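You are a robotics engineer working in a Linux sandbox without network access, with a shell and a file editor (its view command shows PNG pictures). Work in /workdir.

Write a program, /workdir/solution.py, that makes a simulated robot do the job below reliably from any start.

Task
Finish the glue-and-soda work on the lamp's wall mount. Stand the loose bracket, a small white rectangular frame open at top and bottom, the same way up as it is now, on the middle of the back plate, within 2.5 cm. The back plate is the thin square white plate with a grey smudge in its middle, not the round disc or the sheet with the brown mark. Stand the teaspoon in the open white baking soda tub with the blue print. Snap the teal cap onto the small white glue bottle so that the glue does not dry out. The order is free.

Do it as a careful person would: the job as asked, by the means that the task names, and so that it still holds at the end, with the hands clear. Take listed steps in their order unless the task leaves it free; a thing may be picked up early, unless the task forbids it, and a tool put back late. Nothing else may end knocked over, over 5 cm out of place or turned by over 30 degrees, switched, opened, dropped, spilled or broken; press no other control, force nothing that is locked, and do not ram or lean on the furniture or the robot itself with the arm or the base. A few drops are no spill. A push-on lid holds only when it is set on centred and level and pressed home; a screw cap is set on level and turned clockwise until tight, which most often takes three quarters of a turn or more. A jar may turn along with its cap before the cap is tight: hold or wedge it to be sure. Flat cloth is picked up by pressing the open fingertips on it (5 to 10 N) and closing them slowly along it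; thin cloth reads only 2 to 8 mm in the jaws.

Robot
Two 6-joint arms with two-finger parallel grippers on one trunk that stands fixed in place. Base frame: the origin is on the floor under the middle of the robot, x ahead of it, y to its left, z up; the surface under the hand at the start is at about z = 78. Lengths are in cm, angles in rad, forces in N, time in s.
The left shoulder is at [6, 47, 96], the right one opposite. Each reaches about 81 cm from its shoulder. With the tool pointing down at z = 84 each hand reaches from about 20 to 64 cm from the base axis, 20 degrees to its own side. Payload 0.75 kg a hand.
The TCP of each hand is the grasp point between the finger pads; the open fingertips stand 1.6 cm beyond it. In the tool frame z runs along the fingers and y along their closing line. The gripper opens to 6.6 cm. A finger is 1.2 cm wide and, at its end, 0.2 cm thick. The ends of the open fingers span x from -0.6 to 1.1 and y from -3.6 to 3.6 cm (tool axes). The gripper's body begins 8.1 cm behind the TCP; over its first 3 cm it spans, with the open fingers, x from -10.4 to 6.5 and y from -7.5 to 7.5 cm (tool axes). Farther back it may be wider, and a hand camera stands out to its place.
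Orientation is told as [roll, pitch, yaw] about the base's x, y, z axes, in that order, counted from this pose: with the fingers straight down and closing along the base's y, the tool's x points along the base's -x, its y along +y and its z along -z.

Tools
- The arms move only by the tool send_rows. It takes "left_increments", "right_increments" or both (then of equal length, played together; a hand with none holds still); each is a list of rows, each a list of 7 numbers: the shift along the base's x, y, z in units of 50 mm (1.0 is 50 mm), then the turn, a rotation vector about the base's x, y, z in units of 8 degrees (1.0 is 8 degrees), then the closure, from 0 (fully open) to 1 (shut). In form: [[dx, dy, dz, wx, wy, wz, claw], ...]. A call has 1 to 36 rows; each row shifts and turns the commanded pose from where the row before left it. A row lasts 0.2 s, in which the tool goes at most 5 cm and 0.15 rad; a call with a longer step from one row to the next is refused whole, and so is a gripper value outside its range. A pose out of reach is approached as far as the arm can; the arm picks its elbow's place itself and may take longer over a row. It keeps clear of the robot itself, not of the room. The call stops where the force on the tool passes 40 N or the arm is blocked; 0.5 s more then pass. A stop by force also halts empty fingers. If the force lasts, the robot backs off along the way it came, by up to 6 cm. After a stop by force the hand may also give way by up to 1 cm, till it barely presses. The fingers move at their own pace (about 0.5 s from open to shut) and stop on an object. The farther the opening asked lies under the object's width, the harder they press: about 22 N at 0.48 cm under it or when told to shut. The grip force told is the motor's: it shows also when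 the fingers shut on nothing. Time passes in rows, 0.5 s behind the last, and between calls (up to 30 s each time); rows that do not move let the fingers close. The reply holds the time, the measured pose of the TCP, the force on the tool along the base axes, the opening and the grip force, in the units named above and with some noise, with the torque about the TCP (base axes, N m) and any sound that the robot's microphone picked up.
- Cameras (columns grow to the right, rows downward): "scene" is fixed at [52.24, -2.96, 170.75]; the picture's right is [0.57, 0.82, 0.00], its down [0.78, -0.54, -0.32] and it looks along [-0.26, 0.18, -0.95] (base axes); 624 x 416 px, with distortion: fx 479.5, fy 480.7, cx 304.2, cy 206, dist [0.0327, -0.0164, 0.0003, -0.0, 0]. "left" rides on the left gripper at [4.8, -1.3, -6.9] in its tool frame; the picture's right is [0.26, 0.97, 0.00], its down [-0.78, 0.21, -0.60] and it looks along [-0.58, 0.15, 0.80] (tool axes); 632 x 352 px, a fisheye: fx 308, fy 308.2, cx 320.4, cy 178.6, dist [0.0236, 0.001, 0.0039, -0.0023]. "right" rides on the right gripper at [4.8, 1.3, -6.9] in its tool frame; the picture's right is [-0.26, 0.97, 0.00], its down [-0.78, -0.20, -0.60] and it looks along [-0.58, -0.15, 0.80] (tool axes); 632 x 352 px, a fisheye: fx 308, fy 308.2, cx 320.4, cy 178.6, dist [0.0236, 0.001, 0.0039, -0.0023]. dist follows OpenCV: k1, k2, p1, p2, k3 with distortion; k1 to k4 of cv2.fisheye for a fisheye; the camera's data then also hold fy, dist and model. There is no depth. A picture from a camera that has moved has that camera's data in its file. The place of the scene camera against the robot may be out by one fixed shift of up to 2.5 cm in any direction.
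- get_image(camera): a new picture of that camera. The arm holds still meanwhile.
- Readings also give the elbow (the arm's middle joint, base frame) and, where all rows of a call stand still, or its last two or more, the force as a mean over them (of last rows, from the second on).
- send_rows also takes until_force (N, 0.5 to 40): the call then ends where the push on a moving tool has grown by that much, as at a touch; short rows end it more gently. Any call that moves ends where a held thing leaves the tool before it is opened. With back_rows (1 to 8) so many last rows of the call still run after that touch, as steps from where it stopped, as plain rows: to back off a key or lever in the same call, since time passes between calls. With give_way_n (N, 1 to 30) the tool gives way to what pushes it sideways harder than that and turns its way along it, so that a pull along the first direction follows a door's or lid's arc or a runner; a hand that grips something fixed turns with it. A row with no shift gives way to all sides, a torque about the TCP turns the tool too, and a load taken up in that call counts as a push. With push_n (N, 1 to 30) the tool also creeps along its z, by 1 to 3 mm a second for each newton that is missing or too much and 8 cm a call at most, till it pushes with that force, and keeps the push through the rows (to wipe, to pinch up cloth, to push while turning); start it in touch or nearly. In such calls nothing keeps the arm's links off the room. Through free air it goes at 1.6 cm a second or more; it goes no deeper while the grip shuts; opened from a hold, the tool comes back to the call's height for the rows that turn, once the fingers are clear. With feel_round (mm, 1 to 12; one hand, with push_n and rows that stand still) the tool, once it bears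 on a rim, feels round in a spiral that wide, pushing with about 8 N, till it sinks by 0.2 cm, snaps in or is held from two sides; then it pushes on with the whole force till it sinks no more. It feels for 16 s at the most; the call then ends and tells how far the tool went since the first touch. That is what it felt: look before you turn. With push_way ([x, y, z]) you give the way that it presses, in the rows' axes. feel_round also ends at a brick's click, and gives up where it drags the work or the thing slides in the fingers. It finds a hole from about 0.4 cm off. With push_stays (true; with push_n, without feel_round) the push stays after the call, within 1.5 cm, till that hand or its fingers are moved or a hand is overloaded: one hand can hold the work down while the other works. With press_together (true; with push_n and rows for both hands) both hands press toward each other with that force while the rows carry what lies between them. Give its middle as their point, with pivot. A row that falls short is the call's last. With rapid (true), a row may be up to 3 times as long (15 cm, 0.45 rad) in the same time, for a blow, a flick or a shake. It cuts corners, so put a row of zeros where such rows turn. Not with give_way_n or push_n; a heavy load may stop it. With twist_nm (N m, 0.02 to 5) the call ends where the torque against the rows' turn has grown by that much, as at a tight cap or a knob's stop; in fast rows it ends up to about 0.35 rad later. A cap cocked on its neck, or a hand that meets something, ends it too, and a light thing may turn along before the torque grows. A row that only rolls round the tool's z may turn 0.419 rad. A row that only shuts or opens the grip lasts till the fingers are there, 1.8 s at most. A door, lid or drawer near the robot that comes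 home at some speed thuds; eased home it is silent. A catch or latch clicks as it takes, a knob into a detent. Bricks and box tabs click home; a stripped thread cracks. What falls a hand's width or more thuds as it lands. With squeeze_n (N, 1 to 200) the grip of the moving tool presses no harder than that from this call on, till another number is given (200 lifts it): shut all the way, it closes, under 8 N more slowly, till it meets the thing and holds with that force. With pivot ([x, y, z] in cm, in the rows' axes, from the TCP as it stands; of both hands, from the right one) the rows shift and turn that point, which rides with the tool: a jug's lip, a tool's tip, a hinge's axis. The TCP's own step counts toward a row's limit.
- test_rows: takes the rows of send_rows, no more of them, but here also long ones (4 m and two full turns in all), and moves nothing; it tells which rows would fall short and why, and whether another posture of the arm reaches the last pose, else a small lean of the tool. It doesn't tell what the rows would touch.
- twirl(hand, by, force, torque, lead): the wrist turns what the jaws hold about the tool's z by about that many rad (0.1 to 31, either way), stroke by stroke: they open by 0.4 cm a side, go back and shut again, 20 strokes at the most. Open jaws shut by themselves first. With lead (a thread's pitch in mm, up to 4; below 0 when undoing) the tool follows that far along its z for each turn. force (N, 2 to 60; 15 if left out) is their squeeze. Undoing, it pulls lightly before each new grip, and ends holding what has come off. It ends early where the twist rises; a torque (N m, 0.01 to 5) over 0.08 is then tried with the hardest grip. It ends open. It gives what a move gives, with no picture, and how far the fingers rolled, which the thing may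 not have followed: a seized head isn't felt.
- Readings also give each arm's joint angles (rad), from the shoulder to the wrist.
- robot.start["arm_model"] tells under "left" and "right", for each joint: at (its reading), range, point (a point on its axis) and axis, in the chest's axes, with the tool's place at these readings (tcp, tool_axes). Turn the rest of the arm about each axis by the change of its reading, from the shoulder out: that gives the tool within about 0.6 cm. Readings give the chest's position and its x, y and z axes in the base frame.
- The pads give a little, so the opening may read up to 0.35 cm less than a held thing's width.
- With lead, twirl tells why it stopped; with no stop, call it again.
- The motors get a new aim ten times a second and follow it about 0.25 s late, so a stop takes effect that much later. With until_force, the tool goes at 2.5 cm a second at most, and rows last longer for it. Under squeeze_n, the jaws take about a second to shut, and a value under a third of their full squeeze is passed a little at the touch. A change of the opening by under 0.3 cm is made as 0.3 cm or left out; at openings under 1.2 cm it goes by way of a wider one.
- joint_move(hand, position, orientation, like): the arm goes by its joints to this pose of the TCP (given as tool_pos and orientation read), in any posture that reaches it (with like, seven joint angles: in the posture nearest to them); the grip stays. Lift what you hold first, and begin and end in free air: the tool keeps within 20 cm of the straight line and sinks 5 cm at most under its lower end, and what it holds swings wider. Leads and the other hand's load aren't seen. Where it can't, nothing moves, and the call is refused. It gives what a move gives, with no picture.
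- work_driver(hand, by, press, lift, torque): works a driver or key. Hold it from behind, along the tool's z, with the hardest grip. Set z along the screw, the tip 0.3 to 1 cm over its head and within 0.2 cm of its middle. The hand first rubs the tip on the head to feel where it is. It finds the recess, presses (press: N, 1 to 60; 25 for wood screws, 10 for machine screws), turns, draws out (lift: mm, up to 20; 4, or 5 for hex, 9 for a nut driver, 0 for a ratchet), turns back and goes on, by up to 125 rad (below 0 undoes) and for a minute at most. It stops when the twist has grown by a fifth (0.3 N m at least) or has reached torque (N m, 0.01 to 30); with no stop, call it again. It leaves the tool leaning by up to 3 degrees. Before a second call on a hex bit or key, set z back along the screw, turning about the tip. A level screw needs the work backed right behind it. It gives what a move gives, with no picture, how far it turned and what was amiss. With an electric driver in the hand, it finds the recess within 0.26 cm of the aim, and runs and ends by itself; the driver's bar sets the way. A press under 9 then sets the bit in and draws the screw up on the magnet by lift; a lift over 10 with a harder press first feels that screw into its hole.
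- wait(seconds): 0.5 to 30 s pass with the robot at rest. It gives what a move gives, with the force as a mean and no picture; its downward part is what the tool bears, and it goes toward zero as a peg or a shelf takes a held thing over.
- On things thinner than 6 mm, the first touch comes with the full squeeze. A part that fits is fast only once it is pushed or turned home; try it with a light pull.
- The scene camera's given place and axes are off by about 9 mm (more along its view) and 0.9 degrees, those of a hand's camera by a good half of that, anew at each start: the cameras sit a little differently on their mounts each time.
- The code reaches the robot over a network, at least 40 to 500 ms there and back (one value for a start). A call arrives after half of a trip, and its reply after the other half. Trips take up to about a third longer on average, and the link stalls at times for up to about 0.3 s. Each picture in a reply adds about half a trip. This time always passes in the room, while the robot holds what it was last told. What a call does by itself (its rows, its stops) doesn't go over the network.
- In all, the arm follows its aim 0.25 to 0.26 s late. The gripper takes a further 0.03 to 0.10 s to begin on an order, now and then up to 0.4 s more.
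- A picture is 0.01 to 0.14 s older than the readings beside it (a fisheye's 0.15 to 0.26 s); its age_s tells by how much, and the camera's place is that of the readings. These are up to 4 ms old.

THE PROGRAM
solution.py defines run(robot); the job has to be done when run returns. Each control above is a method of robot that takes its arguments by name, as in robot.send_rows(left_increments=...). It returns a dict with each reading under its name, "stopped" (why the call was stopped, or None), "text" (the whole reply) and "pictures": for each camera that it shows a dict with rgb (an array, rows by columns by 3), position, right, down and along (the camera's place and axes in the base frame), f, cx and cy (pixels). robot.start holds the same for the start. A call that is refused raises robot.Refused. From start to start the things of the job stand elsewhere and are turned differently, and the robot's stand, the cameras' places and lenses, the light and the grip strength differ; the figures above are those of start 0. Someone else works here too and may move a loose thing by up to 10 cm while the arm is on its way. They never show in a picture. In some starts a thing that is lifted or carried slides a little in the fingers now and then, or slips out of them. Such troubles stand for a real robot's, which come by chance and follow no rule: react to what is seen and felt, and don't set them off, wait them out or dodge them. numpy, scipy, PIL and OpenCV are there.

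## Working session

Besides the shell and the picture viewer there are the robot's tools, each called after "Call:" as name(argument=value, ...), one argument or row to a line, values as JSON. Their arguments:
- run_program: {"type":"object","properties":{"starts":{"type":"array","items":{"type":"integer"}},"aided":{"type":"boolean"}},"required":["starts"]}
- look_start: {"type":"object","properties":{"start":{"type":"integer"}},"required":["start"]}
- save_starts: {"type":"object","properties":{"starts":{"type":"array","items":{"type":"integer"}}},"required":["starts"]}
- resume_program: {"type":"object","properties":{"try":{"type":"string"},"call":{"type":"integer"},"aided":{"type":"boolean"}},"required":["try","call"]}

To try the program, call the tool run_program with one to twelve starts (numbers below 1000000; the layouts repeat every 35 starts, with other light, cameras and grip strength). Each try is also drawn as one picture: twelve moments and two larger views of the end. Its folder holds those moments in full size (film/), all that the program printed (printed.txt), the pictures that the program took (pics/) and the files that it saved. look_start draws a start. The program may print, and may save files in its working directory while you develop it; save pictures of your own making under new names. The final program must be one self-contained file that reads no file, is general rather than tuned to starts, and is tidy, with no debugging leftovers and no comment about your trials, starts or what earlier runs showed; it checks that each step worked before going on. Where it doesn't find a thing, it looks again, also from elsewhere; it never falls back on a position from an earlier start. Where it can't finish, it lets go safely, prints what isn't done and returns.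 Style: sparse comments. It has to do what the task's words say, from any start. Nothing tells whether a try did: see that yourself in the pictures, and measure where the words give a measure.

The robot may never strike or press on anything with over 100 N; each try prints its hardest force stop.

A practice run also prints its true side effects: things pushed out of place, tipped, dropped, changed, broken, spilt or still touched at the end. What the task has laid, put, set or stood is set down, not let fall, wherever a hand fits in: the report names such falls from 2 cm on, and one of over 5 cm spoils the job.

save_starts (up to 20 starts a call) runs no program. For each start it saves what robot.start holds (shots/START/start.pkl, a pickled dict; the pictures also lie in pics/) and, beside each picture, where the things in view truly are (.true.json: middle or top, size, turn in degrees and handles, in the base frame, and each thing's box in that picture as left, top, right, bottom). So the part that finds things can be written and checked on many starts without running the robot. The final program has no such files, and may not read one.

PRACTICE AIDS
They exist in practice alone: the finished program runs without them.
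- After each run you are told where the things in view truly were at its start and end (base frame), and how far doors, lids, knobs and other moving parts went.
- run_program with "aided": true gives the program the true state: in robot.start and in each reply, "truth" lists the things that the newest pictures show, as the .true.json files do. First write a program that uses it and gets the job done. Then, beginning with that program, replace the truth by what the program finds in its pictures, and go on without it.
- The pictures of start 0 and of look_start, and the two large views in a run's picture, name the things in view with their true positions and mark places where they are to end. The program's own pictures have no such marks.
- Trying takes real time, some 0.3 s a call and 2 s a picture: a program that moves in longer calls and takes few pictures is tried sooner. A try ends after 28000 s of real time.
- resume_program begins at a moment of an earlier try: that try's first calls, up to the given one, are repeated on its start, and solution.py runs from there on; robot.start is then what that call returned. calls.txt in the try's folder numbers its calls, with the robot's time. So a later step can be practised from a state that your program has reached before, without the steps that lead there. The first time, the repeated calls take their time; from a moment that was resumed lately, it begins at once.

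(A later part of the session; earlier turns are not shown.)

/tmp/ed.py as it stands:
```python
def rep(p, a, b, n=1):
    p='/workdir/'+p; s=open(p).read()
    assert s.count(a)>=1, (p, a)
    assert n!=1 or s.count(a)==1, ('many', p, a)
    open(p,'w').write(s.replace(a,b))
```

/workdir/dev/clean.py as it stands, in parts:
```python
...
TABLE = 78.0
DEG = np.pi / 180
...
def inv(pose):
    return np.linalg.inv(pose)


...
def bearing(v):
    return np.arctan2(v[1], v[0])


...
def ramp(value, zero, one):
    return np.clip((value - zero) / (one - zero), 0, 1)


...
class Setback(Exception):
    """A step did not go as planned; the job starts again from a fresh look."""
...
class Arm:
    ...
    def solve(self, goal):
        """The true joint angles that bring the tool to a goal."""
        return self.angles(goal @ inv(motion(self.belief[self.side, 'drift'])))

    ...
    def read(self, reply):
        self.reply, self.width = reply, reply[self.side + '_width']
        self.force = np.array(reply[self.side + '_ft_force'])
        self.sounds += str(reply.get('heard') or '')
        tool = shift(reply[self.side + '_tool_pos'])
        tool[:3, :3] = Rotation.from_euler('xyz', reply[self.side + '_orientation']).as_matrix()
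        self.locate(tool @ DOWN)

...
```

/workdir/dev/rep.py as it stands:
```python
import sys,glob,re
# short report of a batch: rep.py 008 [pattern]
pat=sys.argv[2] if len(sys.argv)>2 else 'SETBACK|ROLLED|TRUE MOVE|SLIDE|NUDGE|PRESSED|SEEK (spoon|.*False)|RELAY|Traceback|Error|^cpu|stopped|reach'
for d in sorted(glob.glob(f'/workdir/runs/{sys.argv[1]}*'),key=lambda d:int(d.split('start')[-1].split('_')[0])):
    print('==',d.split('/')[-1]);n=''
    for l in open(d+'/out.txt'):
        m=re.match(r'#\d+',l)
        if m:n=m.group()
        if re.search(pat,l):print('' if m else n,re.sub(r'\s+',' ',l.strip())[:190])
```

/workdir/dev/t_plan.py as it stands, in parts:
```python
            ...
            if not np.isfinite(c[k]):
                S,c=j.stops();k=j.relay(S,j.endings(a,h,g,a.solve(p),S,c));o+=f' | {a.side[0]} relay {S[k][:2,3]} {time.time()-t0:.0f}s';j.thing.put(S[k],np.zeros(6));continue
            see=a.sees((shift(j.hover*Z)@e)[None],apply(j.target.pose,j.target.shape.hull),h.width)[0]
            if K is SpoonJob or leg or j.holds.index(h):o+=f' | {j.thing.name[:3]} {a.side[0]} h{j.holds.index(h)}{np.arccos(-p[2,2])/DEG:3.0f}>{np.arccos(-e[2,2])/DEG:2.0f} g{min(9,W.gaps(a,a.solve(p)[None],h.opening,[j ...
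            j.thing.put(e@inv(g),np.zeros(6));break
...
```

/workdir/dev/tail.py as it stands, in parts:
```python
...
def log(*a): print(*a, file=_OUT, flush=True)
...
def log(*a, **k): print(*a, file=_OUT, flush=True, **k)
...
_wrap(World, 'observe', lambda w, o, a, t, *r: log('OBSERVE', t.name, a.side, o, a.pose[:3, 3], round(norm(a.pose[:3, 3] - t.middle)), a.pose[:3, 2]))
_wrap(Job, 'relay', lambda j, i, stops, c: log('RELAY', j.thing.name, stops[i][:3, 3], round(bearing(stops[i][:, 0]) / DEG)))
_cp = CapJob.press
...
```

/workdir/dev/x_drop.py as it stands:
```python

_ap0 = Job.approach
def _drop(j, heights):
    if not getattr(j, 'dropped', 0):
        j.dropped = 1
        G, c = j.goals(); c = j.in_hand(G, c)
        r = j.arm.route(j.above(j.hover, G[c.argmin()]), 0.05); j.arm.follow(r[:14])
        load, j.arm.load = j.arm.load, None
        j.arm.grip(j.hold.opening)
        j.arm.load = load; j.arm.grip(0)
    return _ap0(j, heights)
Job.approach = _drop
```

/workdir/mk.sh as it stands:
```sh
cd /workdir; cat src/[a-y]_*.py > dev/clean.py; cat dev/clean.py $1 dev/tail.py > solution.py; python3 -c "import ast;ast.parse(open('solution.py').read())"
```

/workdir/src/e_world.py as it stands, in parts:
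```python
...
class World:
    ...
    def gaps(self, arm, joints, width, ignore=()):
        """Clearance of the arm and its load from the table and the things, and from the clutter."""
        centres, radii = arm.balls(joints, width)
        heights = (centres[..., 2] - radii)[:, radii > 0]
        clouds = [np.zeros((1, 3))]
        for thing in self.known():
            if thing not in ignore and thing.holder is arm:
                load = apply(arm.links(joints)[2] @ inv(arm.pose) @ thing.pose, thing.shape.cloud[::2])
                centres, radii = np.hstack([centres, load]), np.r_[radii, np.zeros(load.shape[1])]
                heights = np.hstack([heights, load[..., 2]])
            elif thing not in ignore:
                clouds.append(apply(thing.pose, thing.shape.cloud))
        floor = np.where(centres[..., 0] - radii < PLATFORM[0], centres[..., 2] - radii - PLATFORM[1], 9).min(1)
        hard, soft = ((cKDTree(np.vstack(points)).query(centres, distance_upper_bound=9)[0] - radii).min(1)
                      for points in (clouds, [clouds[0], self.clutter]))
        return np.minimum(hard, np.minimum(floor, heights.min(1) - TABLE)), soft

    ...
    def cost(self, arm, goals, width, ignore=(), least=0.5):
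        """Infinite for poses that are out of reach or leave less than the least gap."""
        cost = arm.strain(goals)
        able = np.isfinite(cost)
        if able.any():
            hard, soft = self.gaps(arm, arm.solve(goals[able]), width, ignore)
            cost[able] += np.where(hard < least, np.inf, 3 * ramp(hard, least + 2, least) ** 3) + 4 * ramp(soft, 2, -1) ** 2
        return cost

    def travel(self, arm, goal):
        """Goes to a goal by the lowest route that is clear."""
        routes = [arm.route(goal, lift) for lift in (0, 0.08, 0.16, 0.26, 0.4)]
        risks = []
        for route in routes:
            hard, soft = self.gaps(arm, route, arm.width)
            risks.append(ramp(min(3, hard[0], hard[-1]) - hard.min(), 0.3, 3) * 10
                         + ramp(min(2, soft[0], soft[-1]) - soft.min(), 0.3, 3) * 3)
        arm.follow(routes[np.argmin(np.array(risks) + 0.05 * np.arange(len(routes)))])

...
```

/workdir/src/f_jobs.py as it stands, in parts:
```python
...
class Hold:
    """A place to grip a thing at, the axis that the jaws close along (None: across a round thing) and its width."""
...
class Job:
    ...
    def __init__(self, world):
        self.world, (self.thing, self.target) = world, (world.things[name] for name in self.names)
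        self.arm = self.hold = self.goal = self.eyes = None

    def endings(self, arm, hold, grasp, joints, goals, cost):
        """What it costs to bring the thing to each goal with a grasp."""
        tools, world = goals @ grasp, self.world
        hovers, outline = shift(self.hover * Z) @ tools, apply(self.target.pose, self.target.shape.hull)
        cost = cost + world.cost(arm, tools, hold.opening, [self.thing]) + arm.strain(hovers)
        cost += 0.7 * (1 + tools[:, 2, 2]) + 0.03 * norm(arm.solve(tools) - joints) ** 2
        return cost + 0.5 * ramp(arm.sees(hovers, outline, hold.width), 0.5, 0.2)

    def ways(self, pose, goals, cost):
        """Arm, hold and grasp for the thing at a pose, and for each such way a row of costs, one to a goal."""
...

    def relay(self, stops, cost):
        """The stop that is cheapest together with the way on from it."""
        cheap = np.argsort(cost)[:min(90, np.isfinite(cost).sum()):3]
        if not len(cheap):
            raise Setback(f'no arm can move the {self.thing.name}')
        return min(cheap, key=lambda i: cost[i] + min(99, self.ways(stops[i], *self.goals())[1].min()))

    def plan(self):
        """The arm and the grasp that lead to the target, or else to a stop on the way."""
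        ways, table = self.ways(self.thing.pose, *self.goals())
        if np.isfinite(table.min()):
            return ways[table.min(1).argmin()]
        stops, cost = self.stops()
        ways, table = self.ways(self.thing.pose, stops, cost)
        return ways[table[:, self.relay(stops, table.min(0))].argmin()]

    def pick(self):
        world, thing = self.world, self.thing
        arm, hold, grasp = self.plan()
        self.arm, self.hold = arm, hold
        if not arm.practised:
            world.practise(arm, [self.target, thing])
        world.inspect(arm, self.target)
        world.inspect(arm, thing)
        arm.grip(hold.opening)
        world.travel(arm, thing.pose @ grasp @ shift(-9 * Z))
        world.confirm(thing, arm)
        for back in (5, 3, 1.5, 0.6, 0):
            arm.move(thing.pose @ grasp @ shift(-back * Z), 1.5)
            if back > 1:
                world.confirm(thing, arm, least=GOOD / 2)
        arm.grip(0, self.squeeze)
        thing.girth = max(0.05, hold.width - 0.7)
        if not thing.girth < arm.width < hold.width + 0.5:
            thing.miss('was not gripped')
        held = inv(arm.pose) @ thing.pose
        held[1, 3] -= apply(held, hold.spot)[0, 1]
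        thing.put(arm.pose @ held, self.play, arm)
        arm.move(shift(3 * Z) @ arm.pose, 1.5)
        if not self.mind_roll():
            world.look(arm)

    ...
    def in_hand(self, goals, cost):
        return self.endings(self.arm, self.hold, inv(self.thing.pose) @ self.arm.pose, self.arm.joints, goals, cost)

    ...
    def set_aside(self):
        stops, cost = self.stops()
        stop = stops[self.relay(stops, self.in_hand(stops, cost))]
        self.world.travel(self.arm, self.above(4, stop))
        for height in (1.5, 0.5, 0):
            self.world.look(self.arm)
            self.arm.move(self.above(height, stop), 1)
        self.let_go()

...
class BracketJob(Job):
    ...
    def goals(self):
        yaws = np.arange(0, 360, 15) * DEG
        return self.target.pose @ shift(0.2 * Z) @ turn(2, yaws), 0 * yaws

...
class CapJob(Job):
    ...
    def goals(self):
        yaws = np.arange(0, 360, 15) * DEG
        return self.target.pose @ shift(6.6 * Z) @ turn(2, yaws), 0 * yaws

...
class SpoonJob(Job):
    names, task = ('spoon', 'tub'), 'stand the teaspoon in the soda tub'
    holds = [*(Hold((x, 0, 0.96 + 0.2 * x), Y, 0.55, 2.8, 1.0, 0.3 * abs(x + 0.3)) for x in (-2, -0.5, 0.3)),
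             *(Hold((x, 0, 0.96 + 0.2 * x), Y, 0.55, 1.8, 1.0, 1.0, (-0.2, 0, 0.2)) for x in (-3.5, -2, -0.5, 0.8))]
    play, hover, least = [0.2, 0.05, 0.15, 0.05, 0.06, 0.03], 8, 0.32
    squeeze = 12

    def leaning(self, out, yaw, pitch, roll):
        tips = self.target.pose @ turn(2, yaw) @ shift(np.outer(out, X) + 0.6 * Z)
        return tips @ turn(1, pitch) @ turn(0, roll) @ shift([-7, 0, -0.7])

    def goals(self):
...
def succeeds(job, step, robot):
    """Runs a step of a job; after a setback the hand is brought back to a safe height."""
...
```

```bash
cd /workdir && python3 - <<'E'
import sys; sys.path.insert(0,'/tmp')
from ed import rep
rep('src/e_world.py','"""Clearance of the arm and its load from the table and the things, and from the clutter."""','"""Clearance of the arm and its load from the table, from the things and from the clutter."""')
rep('src/e_world.py',"return np.minimum(hard, np.minimum(floor, heights.min(1) - TABLE)), soft","return np.minimum(floor, heights.min(1) - TABLE), hard, soft")
rep('src/e_world.py','''            hard, soft = self.gaps(arm, arm.solve(goals[able]), width, ignore)
''','''            floor, hard, soft = self.gaps(arm, arm.solve(goals[able]), width, ignore)
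            hard = np.minimum(floor, hard)
''')
rep('src/e_world.py','''            hard, soft = self.gaps(arm, route, arm.width)
            risks.append(ramp(min(3, hard[0], hard[-1]) - hard.min(), 0.3, 3) * 10
                         + ramp(min(2, soft[0], soft[-1]) - soft.min(), 0.3, 3) * 3)
''','''            gaps = np.minimum(self.gaps(arm, route, arm.width), [[3], [4], [2]])
            narrowing = np.minimum(gaps[:, 0], gaps[:, -1]) - gaps.min(1)
            risks.append(ramp(narrowing, 0.3, 3) @ (10, 10, 3) + 3 * ramp(gaps[1, 4:-4].min(), 4, 0))
''')
rep('src/f_jobs.py',"(-0.2, 0, 0.2)) for x in (-3.5, -2, -0.5, 0.8))]","""(-0.2, 0, 0.2)) for x in (-3.5, -2, -0.5, 0.8)),
             *(Hold((x, 0, 0.96 + 0.2 * x), Y, 0.55, 1.4, 1.0, 3.0, (-0.55, -0.35, 0.35, 0.55)) for x in (-2, -0.5, 1.5)),
             Hold((-4.4, 0, 0.15), Y, 0.8, 2, 1.0, 3.5, (-0.2, 0, 0.2)), Hold((4.6, 0, 1.1), Y, 2.8, 3.9, 0.9, 4, (-0.2, 0, 0.2))]""")
rep('src/f_jobs.py','''        if np.isfinite(table.min()):
            return ways[table.min(1).argmin()]
''','''        if table.min() < 99:
            self.total = table.min()
            return ways[table.min(1).argmin()]
''')
E
sed -i 's/h.opening,\[j.thing\])\[0\]\[0\]/h.opening,[j.thing])[1][0]/g; s/ c{c\[k\]:.1f} b/ c{c[k]:.1f} T{j.total:.1f} b/' dev/t_plan.py; time python3 dev/t_plan.py | cut -c1-190
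```

```text
 0 | spo r h1 15>57 g9.0/1.6 c1.9 T2.3 b1.9/0.9 +x p72
 1 | spo r h1 30>42 g1.6/1.9 c1.0 T1.8 b1.2/1.0 -x p72
 2 | spo r h1 15>47 g4.1/1.1 c2.1 T2.5 b1.1/1.1 -x p62
 3 | spo r h1 30>42 g5.6/1.9 c0.9 T1.3 b1.6/1.0 +x p72
 4 | bra l h1  0> 0 g3.1/2.6 c0.0 T0.8 b1.5/1.5 | spo r h1 30>45 g9.0/1.4 c2.6 T3.0 b1.3/0.7 +x p72
 5 | spo r h1 30>42 g9.0/1.9 c1.0 T1.5 b2.2/0.9 +x p72
 6 | spo r h1 30>42 g5.4/1.9 c1.0 T1.4 b1.4/0.9 +x p72
 7 | spo r h1 30>42 g1.7/1.9 c1.0 T1.6 b1.6/0.9 +x p72
 8 | spo r h1 15>57 g9.0/1.6 c1.9 T2.6 b2.0/0.9 +x p72
 9 | spo r h1 30>42 g9.0/1.9 c0.9 T1.3 b1.6/1.2 +x p72
10 | spo r h1  0>62 g7.1/1.1 c2.6 T3.7 b0.8/1.1 +x p62
11 | spo r h1 30>42 g9.0/1.9 c0.9 T1.3 b1.3/1.1 +x p72
12 | spo r h1 15>47 g9.0/1.1 c2.1 T2.4 b1.8/0.9 -x p62
13 | spo r h1 15>57 g4.3/1.6 c1.8 T2.3 b1.0/0.9 +x p72
14 | spo r h1  0>72 g9.0/0.7 c7.2 T7.4 b1.1/0.7 +x p72
15 | spo r h1 15>57 g4.7/1.6 c1.9 T2.4 b2.0/0.8 +x p72
16 | spo r h1 30>42 g9.0/1.9 c1.1 T1.5 b2.0/1.4 +x p72
17 | bra l h1 30>30 g1.3/2.5 c0.3 T2.0 b1.4/2.0 | spo r h1 30>42 g2.7/1.9 c0.9 T1.3 b1.4/1.0 +x p72
18 | spo r h1 30>42 g9.0/1.9 c0.9 T1.3 b1.5/1.0 +x p72
19 | spo r h1 15>47 g9.0/1.1 c2.0 T2.3 b1.9/1.2 -x p62
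20 | spo r h1 30>42 g9.0/1.9 c1.0 T1.5 b1.8/1.0 +x p72
21 | spo r h1 15>57 g2.8/1.6 c4.6 T4.7 b1.3/0.7 +x p72
22 | spo r h1 15>47 g2.4/1.1 c2.4 T2.7 b1.9/0.9 -x p62
23 | spo r h1 30>42 g9.0/1.9 c0.9 T1.3 b1.8/1.0 +x p72
24 | spo r h1 15>57 g1.2/1.6 c1.5 T2.8 b1.9/1.0 +x p72
25 | spo r h1 30>42 g9.0/1.9 c1.0 T1.8 b1.8/1.2 +x p72
26 | spo r h1 30>42 g9.0/1.9 c0.9 T1.5 b1.7/1.0 +x p72
27 | spo r h0 15>67 g9.0/1.1 c6.1 T8.1 b1.5/0.7 -x p72
28 | spo r h5 11>63 g1.3/0.8 c3.1 T6.0 b1.0/1.1 +x p62
29 | spo r h1  0>62 g2.6/1.1 c2.9 T3.4 b0.9/0.9 +x p62
30 | spo r h1 15>57 g6.7/1.6 c1.5 T2.2 b0.9/1.0 +x p72
31 | spo r h1 15>57 g1.2/1.6 c1.4 T2.7 b1.0/1.0 +x p72
32 | spo r h1 15>57 g5.9/1.4 c1.9 T2.7 b0.9/0.9 +x p72
33 | spo r h1 15>57 g2.9/1.6 c1.5 T1.7 b1.8/1.1 +x p72
34 | spo l h3 46>59 g0.5/1.7 c2.1 T11.1 b1.0/0.9 -x p62
real	1m23.326s
user	1m21.443s
sys	0m0.157s
```

```bash
cd /workdir && python3 - <<'E'
import sys; sys.path.insert(0,'/tmp')
from ed import rep
s=open('/workdir/src/f_jobs.py').read()
a=s.index('    def relay(self, stops, cost):');b=s.index('    def pick(self):')
s=s[:a]+'''    def relay(self, stops, cost):
        """The stop that is cheapest together with the way on from it, and what both cost."""
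        cheap = np.argsort(cost)[:min(90, np.isfinite(cost).sum()):4]
        totals = {i: cost[i] + min(99, self.ways(stops[i], *self.goals())[1].min()) for i in cheap}
        return min(totals.items(), key=lambda item: item[1], default=(None, np.inf))

    def plan(self):
        """The arm and the grasp that lead to the target, or to a stop on the way if that is much easier."""
        ways, table = self.ways(self.thing.pose, *self.goals())
        if table.min() > 9:
            stops, cost = self.stops()
            detours, legs = self.ways(self.thing.pose, stops, cost)
            stop, total = self.relay(stops, legs.min(0))
            if total + 2 < table.min():
                return detours[legs[:, stop].argmin()]
        if not np.isfinite(table.min()):
            raise Setback(f'no arm can take the {self.thing.name}')
        return ways[table.min(1).argmin()]

'''+s[b:]
open('/workdir/src/f_jobs.py','w').write(s)
rep('src/f_jobs.py','''        stop = stops[self.relay(stops, self.in_hand(stops, cost))]
''','''        best, _ = self.relay(stops, self.in_hand(stops, cost))
        if best is None:
            raise Setback(f'there is no place to set the {self.thing.name} down')
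        stop = stops[best]
''')
rep('dev/tail.py',"lambda j, i, stops, c: log('RELAY', j.thing.name, stops[i][:3, 3], round(bearing(stops[i][:, 0]) / DEG)))","lambda j, i, stops, c: i[0] is not None and log('RELAY', j.thing.name, stops[i[0]][:3, 3], round(bearing(stops[i[0]][:, 0]) / DEG), round(i[1], 1)))")
rep('dev/t_plan.py',"k=j.relay(S,j.endings(a,h,g,a.solve(p),S,c));","k,tt=j.relay(S,j.endings(a,h,g,a.solve(p),S,c));o+=f' tot{tt:.1f}';")
rep('dev/t_plan.py'," T{j.total:.1f}","")
E
time python3 dev/t_plan.py 34 | cut -c1-190
```

```text
34 tot7.6 | r relay [45. -4.] 14s | spo l h3 30>64 g1.8/1.8 c2.1 b0.9/0.9 -x p62
real	0m16.331s
user	0m16.444s
sys	0m0.046s
```

```bash
cd /workdir && python3 - <<'E'
import sys; sys.path.insert(0,'/tmp')
from ed import rep
rep('src/f_jobs.py','''        if best is None:
            raise Setback(f'there is no place to set the {self.thing.name} down')
        stop = stops[best]
''','''        stop = self.origin if best is None else stops[best]
''')
rep('src/f_jobs.py',"self.arm = self.hold = self.goal = self.eyes = None","self.arm = self.hold = self.origin = self.goal = self.eyes = None")
rep('src/f_jobs.py',"        held = inv(arm.pose) @ thing.pose\n        held[1, 3]","        self.origin, held = thing.pose, inv(arm.pose) @ thing.pose\n        held[1, 3]")
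s=open('/workdir/dev/x_drop.py').read()
open('/workdir/dev/x_drop2.py','w').write(s.replace("if not getattr(j, 'dropped', 0):","if j.thing.name == 'spoon' and not getattr(j, 'dropped', 0):").replace("r[:14]","r[:15]")+'''
_run0 = run
def run(robot):
    world = World(robot); job = SpoonJob(world)
    for _ in range(8):
        if not job.thing.placed: succeeds(job, job.attempt, robot)
    succeeds(job, world.survey, robot); print('placed', job.thing.placed)
''')
E
sh mk.sh dev/x_drop2.py
```

```text
(no output)
```

Call:
run_program(
  starts=[31,25,33,9,18,34],
  aided=true,
)

```text
start 31: the program ran to its end; ended at 198 s after 106 calls; force stops 0; side effects: none; picture: runs/020_start31/film.png
truly, at the start (base frame, cm): bracket box middle [47.4, 5.6, 80.0], turned -90.0 degrees; back plate middle [42.0, 25.0, 78.1], turned -158.0 degrees; teaspoon middle [55.7, -17.5, 78.7], turned -14.0 degrees; soda tub middle [51.4, -5.0, 81.5], turned -90.0 degrees; instant glue bottle middle [33.3, -4.8, 82.3], turned 6.0 degrees; glue cap middle [38.0, 0.0, 79.4], turned -90.0 degrees; pipe lamp body middle [65.8, 16.0, 83.6], turned -114.0 degrees
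truly, at the end (base frame, cm): bracket box middle [47.4, 5.6, 80.0], turned -90.0 degrees; back plate middle [42.0, 25.0, 78.1], turned -158.0 degrees; teaspoon middle [48.7, -3.8, 83.8], turned -2.0 degrees; soda tub middle [51.6, -3.8, 81.5], turned -89.0 degrees; instant glue bottle middle [33.3, -4.8, 82.3], turned 6.0 degrees; marked pipe middle [62.0, 43.0, 84.8], turned -90.0 degrees; pipe cradle middle [62.0, 43.0, 79.8], turned -90.0 degrees
truly, parts that move: kitchen scale tare button slides from 0 (shut) to 2 (open) mm: -0 at the start, -0 to -0 on the way, -0 at the end
stand the teaspoon in the soda tub: the spoon slipped out of the fingers
stand the teaspoon in the soda tub: the tub is not where it was expected
placed True

start 25: the program ran to its end; ended at 206 s after 93 calls; force stops 0; side effects: none; picture: runs/020_start25/film.png
truly, at the start (base frame, cm): bracket box middle [29.1, 6.1, 80.0], turned -90.0 degrees; back plate middle [40.2, 21.4, 78.1], turned 79.0 degrees; teaspoon middle [46.6, -21.6, 78.7], turned 58.0 degrees; soda tub middle [50.8, -6.9, 81.5], turned 118.0 degrees; instant glue bottle middle [39.7, 3.2, 82.3], turned 135.0 degrees; glue cap middle [33.0, 0.0, 79.4], turned -90.0 degrees; pipe lamp body middle [60.8, 16.0, 83.6], turned -114.0 degrees; marked pipe middle [57.0, 43.0, 84.8], turned -90.0 degrees; small powder cup middle [62.3, 2.8, 79.6], turned -90.0 degrees
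truly, at the end (base frame, cm): bracket box middle [29.1, 6.1, 80.0], turned -90.0 degrees; back plate middle [40.2, 21.4, 78.1], turned 79.0 degrees; teaspoon middle [54.0, -6.6, 83.8], turned -171.0 degrees; soda tub middle [51.2, -6.7, 81.5], turned 119.0 degrees; instant glue bottle middle [39.7, 3.2, 82.3], turned 135.0 degrees; marked pipe middle [57.0, 43.0, 84.8], turned -90.0 degrees; top disc middle [55.0, 60.0, 78.1], turned -90.0 degrees; pipe cradle middle [57.0, 43.0, 79.8], turned -90.0 degrees; paper sheet middle [60.5, -50.0, 78.0], its own corners [[49.7, -35.3, 78.0], [50.3, -65.0, 78.0], [71.3, -64.7, 78.0], [70.7, -35.0, 78.0]], 100% lying open; pencil middle [58.7, -68.5, 78.4], turned 4.0 degrees; drawing compass middle [58.2, -73.5, 78.6], turned 0.0 degrees; flattened pipe sheet middle [56.5, 75.5, 79.9], turned -93.0 degrees; scrap board middle [56.5, 75.5, 78.9], turned -88.0 degrees
truly, parts that move: kitchen scale tare button slides from 0 (shut) to 2 (open) mm: -0 at the start, -0 to -0 on the way, -0 at the end
stand the teaspoon in the soda tub: the spoon slipped out of the fingers
placed True

start 33: the program ran to its end; ended at 227 s after 98 calls; force stops 0; side effects: none; picture: runs/020_start33/film.png
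truly, at the start (base frame, cm): bracket box middle [38.5, -0.9, 80.0], turned -90.0 degrees; back plate middle [44.7, 10.3, 78.1], turned 87.0 degrees; teaspoon middle [38.6, -35.2, 78.7], turned -94.0 degrees; soda tub middle [54.0, -11.1, 81.5], turned -93.0 degrees; instant glue bottle middle [40.0, -18.2, 82.3], turned 176.0 degrees; glue cap middle [33.0, 0.0, 79.4], turned -90.0 degrees; pipe lamp body middle [60.8, 16.0, 83.6], turned -114.0 degrees; small powder cup middle [62.3, 2.8, 79.6], turned -90.0 degrees
truly, at the end (base frame, cm): bracket box middle [38.5, -0.9, 80.0], turned -90.0 degrees; back plate middle [44.7, 10.3, 78.1], turned 87.0 degrees; teaspoon middle [55.4, -8.7, 83.7], turned -115.0 degrees; soda tub middle [54.0, -11.1, 81.5], turned -93.0 degrees; instant glue bottle middle [40.0, -18.2, 82.3], turned 176.0 degrees; marked pipe middle [57.0, 43.0, 84.8], turned -90.0 degrees; top disc middle [55.0, 60.0, 78.1], turned -90.0 degrees; pipe cradle middle [57.0, 43.0, 79.8], turned -90.0 degrees; paper sheet middle [60.5, -50.0, 78.0], its own corners [[49.7, -35.3, 78.0], [50.2, -65.0, 78.0], [71.2, -64.7, 78.0], [70.7, -35.0, 78.0]], 100% lying open; pencil middle [58.6, -68.5, 78.4], turned 4.0 degrees; drawing compass middle [58.1, -73.5, 78.6], turned 0.0 degrees
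truly, parts that move: compass leg turns from 0 (shut) to 75 (open) degrees: 12 at the start, 12 to 12 on the way, 12 at the end; kitchen scale tare button slides from 0 (shut) to 2 (open) mm: -0 at the start, -0 to -0 on the way, -0 at the end
stand the teaspoon in the soda tub: the spoon is not where it was expected
stand the teaspoon in the soda tub: the spoon slipped out of the fingers
placed True

start 9: the program ran to its end; ended at 212 s after 98 calls; force stops 0; side effects: none; picture: runs/020_start9/film.png
truly, at the start (base frame, cm): bracket box middle [32.8, 13.5, 80.0], turned -90.0 degrees; back plate middle [45.3, 28.7, 78.1], turned 120.0 degrees; teaspoon middle [36.0, -26.1, 78.7], turned 143.0 degrees; soda tub middle [53.9, -12.4, 81.5], turned 144.0 degrees; instant glue bottle middle [26.1, 4.9, 82.3], turned 11.0 degrees; glue cap middle [33.0, 5.0, 79.4], turned -90.0 degrees; pipe lamp body middle [60.8, 21.0, 83.6], turned -114.0 degrees; small powder cup middle [62.3, 7.8, 79.6], turned -90.0 degrees
truly, at the end (base frame, cm): bracket box middle [32.8, 13.5, 80.0], turned -90.0 degrees; back plate middle [45.3, 28.7, 78.1], turned 120.0 degrees; teaspoon middle [56.5, -12.3, 83.7], turned 178.0 degrees; soda tub middle [53.9, -12.4, 81.5], turned 144.0 degrees; instant glue bottle middle [26.1, 4.9, 82.3], turned 11.0 degrees; marked pipe middle [57.0, 48.0, 84.8], turned -90.0 degrees; pipe cradle middle [57.0, 48.0, 79.8], turned -90.0 degrees; top disc middle [55.0, 65.0, 78.1], turned -90.0 degrees; pencil middle [58.7, -63.5, 78.4], turned 4.0 degrees; drawing compass middle [58.2, -68.5, 78.6], turned 0.0 degrees; paper sheet middle [60.5, -45.0, 78.0], its own corners [[49.7, -30.3, 78.0], [50.3, -60.0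, 78.0], [71.3, -59.7, 78.0], [70.7, -30.0, 78.0]], 100% lying open; compass leg middle [59.6, -70.9, 78.6], turned to 12.0 degrees (shut 0.0, open 75.0)
truly, parts that move: compass leg turns from 0 (shut) to 75 (open) degrees: 12 at the start, 12 to 12 on the way, 12 at the end; kitchen scale tare button slides from 0 (shut) to 2 (open) mm: -0 at the start, -0 to -0 on the way, -0 at the end
stand the teaspoon in the soda tub: the spoon is not where it was expected
stand the teaspoon in the soda tub: the spoon slipped out of the fingers
placed True

start 18: the program ran to its end; ended at 269 s after 134 calls; force stops 0; side effects: none; picture: runs/020_start18/film.png
truly, at the start (base frame, cm): bracket box middle [27.9, 12.8, 80.0], turned -90.0 degrees; back plate middle [45.8, 24.0, 78.1], turned 8.0 degrees; teaspoon middle [38.4, -33.8, 78.7], turned -134.0 degrees; soda tub middle [57.3, -9.8, 81.5], turned 88.0 degrees; instant glue bottle middle [26.8, -16.0, 82.3], turned 13.0 degrees; glue cap middle [33.0, 5.0, 79.4], turned -90.0 degrees; paper sheet middle [60.5, -45.0, 78.0], its own corners [[49.7, -30.3, 78.0], [50.3, -60.0, 78.0], [71.3, -59.7, 78.0], [70.7, -30.0, 78.0]], 100% lying open; pipe lamp body middle [60.8, 21.0, 83.6], turned -114.0 degrees; small powder cup middle [62.3, 7.8, 79.6], turned -90.0 degrees
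truly, at the end (base frame, cm): bracket box middle [27.9, 12.8, 80.0], turned -90.0 degrees; back plate middle [45.8, 24.0, 78.1], turned 8.0 degrees; teaspoon middle [57.6, -7.5, 83.5], turned -99.0 degrees; soda tub middle [57.3, -9.8, 81.5], turned 88.0 degrees; instant glue bottle middle [26.8, -16.0, 82.3], turned 13.0 degrees; pencil middle [58.7, -63.5, 78.4], turned 4.0 degrees; drawing compass middle [58.2, -68.5, 78.6], turned 0.0 degrees; paper sheet middle [60.5, -45.0, 78.0], its own corners [[49.7, -30.3, 78.0], [50.3, -60.0, 78.0], [71.3, -59.7, 78.0], [70.7, -30.0, 78.0]], 100% lying open; compass leg middle [59.6, -70.9, 78.6], turned to 12.0 degrees (shut 0.0, open 75.0)
truly, parts that move: compass leg turns from 0 (shut) to 75 (open) degrees: 12 at the start, 12 to 12 on the way, 12 at the end; kitchen scale tare button slides from 0 (shut) to 2 (open) mm: -0 at the start, -0 to -0 on the way, -0 at the end
stand the teaspoon in the soda tub: the spoon slipped out of the fingers
stand the teaspoon in the soda tub: the spoon slipped out of the fingers
stand the teaspoon in the soda tub: the spoon is not where it was expected
placed True

start 34: the program ran to its end; ended at 354 s after 159 calls; force stops 0; side effects: none; picture: runs/020_start34/film.png
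truly, at the start (base frame, cm): bracket box middle [33.5, 25.8, 80.0], turned -90.0 degrees; back plate middle [42.2, 15.1, 78.1], turned -163.0 degrees; teaspoon middle [43.8, -7.5, 78.7], turned -78.0 degrees; soda tub middle [63.8, 3.1, 81.5], turned 97.0 degrees; instant glue bottle middle [37.0, -0.7, 82.3], turned -158.0 degrees; glue cap middle [33.0, 10.0, 79.4], turned -90.0 degrees; pipe lamp body middle [60.8, 26.0, 83.6], turned -114.0 degrees; small powder cup middle [62.3, 12.8, 79.6], turned -90.0 degrees
truly, at the end (base frame, cm): bracket box middle [33.5, 25.8, 80.0], turned -90.0 degrees; back plate middle [42.2, 15.1, 78.1], turned -163.0 degrees; teaspoon middle [63.9, 0.1, 83.9], turned 83.0 degrees; soda tub middle [63.8, 3.1, 81.5], turned 97.0 degrees; instant glue bottle middle [37.0, -0.7, 82.3], turned -158.0 degrees; marked pipe middle [57.0, 53.0, 84.8], turned -90.0 degrees; pipe cradle middle [57.0, 53.0, 79.8], turned -90.0 degrees; drawing compass middle [58.2, -63.5, 78.6], turned 0.0 degrees; pencil middle [58.7, -58.5, 78.4], turned 4.0 degrees; top disc middle [55.0, 70.0, 78.1], turned -90.0 degrees; compass leg middle [59.6, -65.9, 78.6], turned to 12.0 degrees (shut 0.0, open 75.0); paper sheet middle [60.5, -40.0, 78.0], its own corners [[49.7, -25.3, 78.0], [50.3, -55.0, 78.0], [71.3, -54.7, 78.0], [70.7, -25.0, 78.0]], 100% lying open
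truly, parts that move: compass leg turns from 0 (shut) to 75 (open) degrees: 12 at the start, 12 to 12 on the way, 12 at the end; test lamp switch turns from -12 (shut) to 12 (open) degrees: -12 at the start, -12 to -12 on the way, -12 at the end; kitchen scale tare button slides from 0 (shut) to 2 (open) mm: -0 at the start, -0 to -0 on the way, -0 at the end
stand the teaspoon in the soda tub: the spoon slipped out of the fingers
stand the teaspoon in the soda tub: the spoon is not where it was expected
stand the teaspoon in the soda tub: the spoon has to be taken anew
placed True
```

```bash
cd /workdir; python3 dev/rep.py 020 'SETBACK|TRUE MOVE|RELAY|ROLLED|PLAN spoon|HUNT spoon' | sed 's/ hand.*//; s/ x \[.*//; s/\[[-0-9. ]*\] tool z/tz/' | cut -c1-120
```

```text
== 020_start9
#3 HUNT spoon [ 35.56 -26.3 78. ] [36.0, -26.1, 78.7]
#3 PLAN spoon right hold 1 tz [-0.39 0.31 -0.87]
#20 TRUE MOVE spoon ([36.0, -26.1, 78.7], 0) -> [31.8, -29.7, 78.7] 18
#20 SETBACK #20 the spoon is not where it was expected
#23 HUNT spoon [ 31.02 -29.9 78. ] [31.8, -29.7, 78.7]
#23 PLAN spoon right hold 1 tz [-0.34 0.37 -0.87]
#44 SETBACK #45 the spoon slipped out of the fingers
#49 HUNT spoon [ 43.76 -28.2 78. ] [44.4, -27.8, 78.7]
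#52 HUNT spoon [ 43.38 -28.49 78. ] [44.4, -27.8, 78.7]
#52 PLAN spoon right hold 2 tz [-0.21 0.15 -0.97]
== 020_start18
#3 HUNT spoon [ 38.32 -33.52 78. ] [38.4, -33.8, 78.7]
#3 PLAN spoon right hold 5 tz [-0.21 -0.49 -0.85]
#31 SETBACK #32 the spoon slipped out of the fingers
#36 HUNT spoon [ 46.58 -19.68 78. ] [46.7, -19.6, 78.7]
#39 HUNT spoon [ 46.41 -19.44 78. ] [46.7, -19.6, 78.7]
#39 PLAN spoon right hold 1 tz [ 0. 0. -1.]
#57 SETBACK #58 the spoon slipped out of the fingers
#62 HUNT spoon [ 48.16 -16.32 78. ] [48.2, -16.2, 78.7]
#65 HUNT spoon [ 48.21 -16.26 78. ] [48.2, -16.2, 78.7]
#65 PLAN spoon right hold 1 tz [ 0. 0. -1.]
#74 TRUE MOVE spoon ([48.2, -16.2, 78.7], 0) -> [44.7, -11.8, 78.7] 13
#74 SETBACK #74 the spoon is not where it was expected
#77 HUNT spoon [ 44.6 -11.85 78. ] [44.7, -11.8, 78.7]
#88 HUNT spoon [ 44.69 -11.7 78. ] [44.7, -11.8, 78.7]
#88 PLAN spoon right hold 1 tz [ 0. 0. -1.]
== 020_start25
#3 HUNT spoon [ 46.38 -21.3 78. ] [46.6, -21.6, 78.7]
#3 PLAN spoon right hold 1 tz [ 0.27 0.42 -0.87]
#31 SETBACK #32 the spoon slipped out of the fingers
#36 HUNT spoon [ 49.43 -15.77 78. ] [49.6, -16.0, 78.7]
#47 HUNT spoon [ 49.47 -15.97 78. ] [49.6, -16.0, 78.7]
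#47 PLAN spoon right hold 1 tz [-0.24 0.44 -0.87]
== 020_start31
#3 HUNT spoon [ 54.98 -18. 78. ] [55.7, -17.5, 78.7]
#3 PLAN spoon right hold 1 tz [ 0.25 -0.06 -0.97]
#31 SETBACK #32 the spoon slipped out of the fingers
#36 HUNT spoon False [49.4, -9.5, 78.7]
#47 HUNT spoon [50.35 -9.7 78. ] [49.4, -9.5, 78.7]
#49 HUNT spoon [50.36 -9.66 78. ] [49.4, -9.5, 78.7]
#49 PLAN spoon right hold 3 tz [ 0.52 0.08 -0.85]
#67 ROLLED 0.19
#72 TRUE MOVE tub ([51.4, -5.0, 81.5], 0) -> [51.7, -3.8, 81.5] 0
#73 SETBACK #73 the tub is not where it was expected
== 020_start33
#3 HUNT spoon [ 37.99 -34.43 78. ] [38.6, -35.2, 78.7]
#3 PLAN spoon right hold 1 tz [-0.01 -0.26 -0.97]
#20 TRUE MOVE spoon ([38.6, -35.2, 78.7], 0) -> [37.9, -41.4, 78.7] 0
#20 SETBACK #20 the spoon is not where it was expected
#23 HUNT spoon [ 38.5 -41.4 78. ] [37.9, -41.4, 78.7]
#23 PLAN spoon right hold 1 tz [-0.03 -0.5 -0.87]
#44 SETBACK #45 the spoon slipped out of the fingers
#49 HUNT spoon [ 46.7 -26.65 78. ] [46.2, -26.7, 78.7]
#52 HUNT spoon [ 46.36 -26.8 78. ] [46.2, -26.7, 78.7]
#52 PLAN spoon right hold 6 tz [-0.08 -0.25 -0.97]
== 020_start34
#3 HUNT spoon [44.89 -6.12 78. ] [43.8, -7.5, 78.7]
#3 RELAY spoon [45. -4. 78.] -90 9.3
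#3 PLAN spoon left hold 3 tz [-0.09 -0.52 -0.85]
#31 SETBACK #32 the spoon slipped out of the fingers
#36 HUNT spoon [56.71 2.01 78. ] [56.1, 1.2, 78.7]
#47 HUNT spoon [56.79 1.99 78. ] [56.1, 1.2, 78.7]
#47 RELAY spoon [49. 0. 78.] -90 11.1
#47 PLAN spoon right hold 2 tz [ 0.36 0.61 -0.71]
#65 TRUE MOVE spoon ([56.1, 1.2, 78.7], 13) -> [47.7, -3.1, 78.7] 13
#65 SETBACK #65 the spoon is not where it was expected
#68 HUNT spoon [47.57 -2.91 78. ] [47.7, -3.1, 78.7]
#79 HUNT spoon [47.56 -2.97 78. ] [47.7, -3.1, 78.7]
#79 RELAY spoon [45. -4. 78.] -90 8.0
#79 PLAN spoon right hold 1 tz [ 0.28 0.42 -0.87]
#97 RELAY spoon [45. -4. 78.] -90 7.7
#106 SETBACK #106 the spoon has to be taken anew
#112 HUNT spoon [44.45 -4.01 78. ] [44.8, -4.2, 78.7]
#112 PLAN spoon left hold 0 tz [-0.05 -0.5 -0.87]
```

```bash
cd /workdir && sed 's/  */ /g' runs/020_start31/out.txt | awk '/^#6[2-9] /{p=1} p{print} /#74 /{exit}' | cut -c1-150 | head -30; python3 dev/pv.py runs/020_start /tmp/a.png 3 0.7 31/36 31/47 31/61 31/67 31/72 31/73
```

```text
#62 LOOK right +tub 0.40/0.4/7 +spo 0.46/0.9/1
#63 r n=1 [46.63 -8.97 79.96] w 1.83 F [-10.8 -10.6 4.5] err [-0.04 0. -0.17] 0.4
#64 r n=1 [47.08 -8.64 79.89] w 1.85 F [-12.8 -13.7 7.5] err [0.1 0.28 0.27] 0.4
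#65 r n=0 [47.21 -8.68 79.81] w 0.19 F [ -8.6 -10.7 3.1] 
#66 r n=5 [47.11 -8.96 82.22] w 0.19 F [-0.7 -1.7 -8.7] err [-0.1 -0.26 -0.59] 0.9
#67 r n=0 [47.16 -8.91 82.34] w 0.19 F [ 0.1 0.2 -8.9] 
SEEK spoon False 1 0.0 [50.18 -9.48 81.54] [49.5, -9.1, 80.4]
ROLLED 0.19
#69 r n=26 [50.94 -5.66 96.66] w 0.19 F [-5.8 -2. 2.8] err [0.53 0.42 0.53] 2.2
#70 l n=17 [37.86 9.36 96.11] w 6.59 F [-6.2 10.4 0.8] err [-0.1 0.28 -1.02] 1.6
OBSERVE tub left True [37.86 9.36 96.11] 25 [ 0.45 -0.43 -0.78]
#71 r n=2 [50.24 -6.07 95.86] w 0.19 F [3.9 2.7 4.8] err [-0.19 -0.01 -0.3 ] 0.6
#72 LOOK right +pla 0.68/1.0/1 +bra 0.67/0.5/0 +bot 0.65/1.0/1 +cap 0.83/1.0/0
 TRUE MOVE tub ([51.4, -5.0, 81.5], 0) -> [51.7, -3.8, 81.5] 0 hand [50.12 -6.07 95.9 ]
 held spoon est [50.86 -4.9 93.02] tilt 75.1 true [49.7, -3.4, 92.9] 76 | relerr [ 0.57 -0.04 0.17] true [-2. 0.4 11.4] tgt tilt 0
#73 LOOK left -tub 0.17/1.0/21 +bra 0.59/0.8/3 -spoH 0.23/0.7/9 ?bot -0.25/0.5/23 ?cap -0.17/0.9/6
 held spoon est [50.79 -4.82 93.02] tilt 75.1 true [49.7, -3.4, 92.8] 76 | relerr [ 0.57 -0.04 0.27] true [-2. 0.4 11.3] tgt tilt 0

SETBACK #73 the tub is not where it was expected
#74 r n=0 [50. -5.97 95.79] w 0.19 F [0.4 1.5 2.9] 
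```

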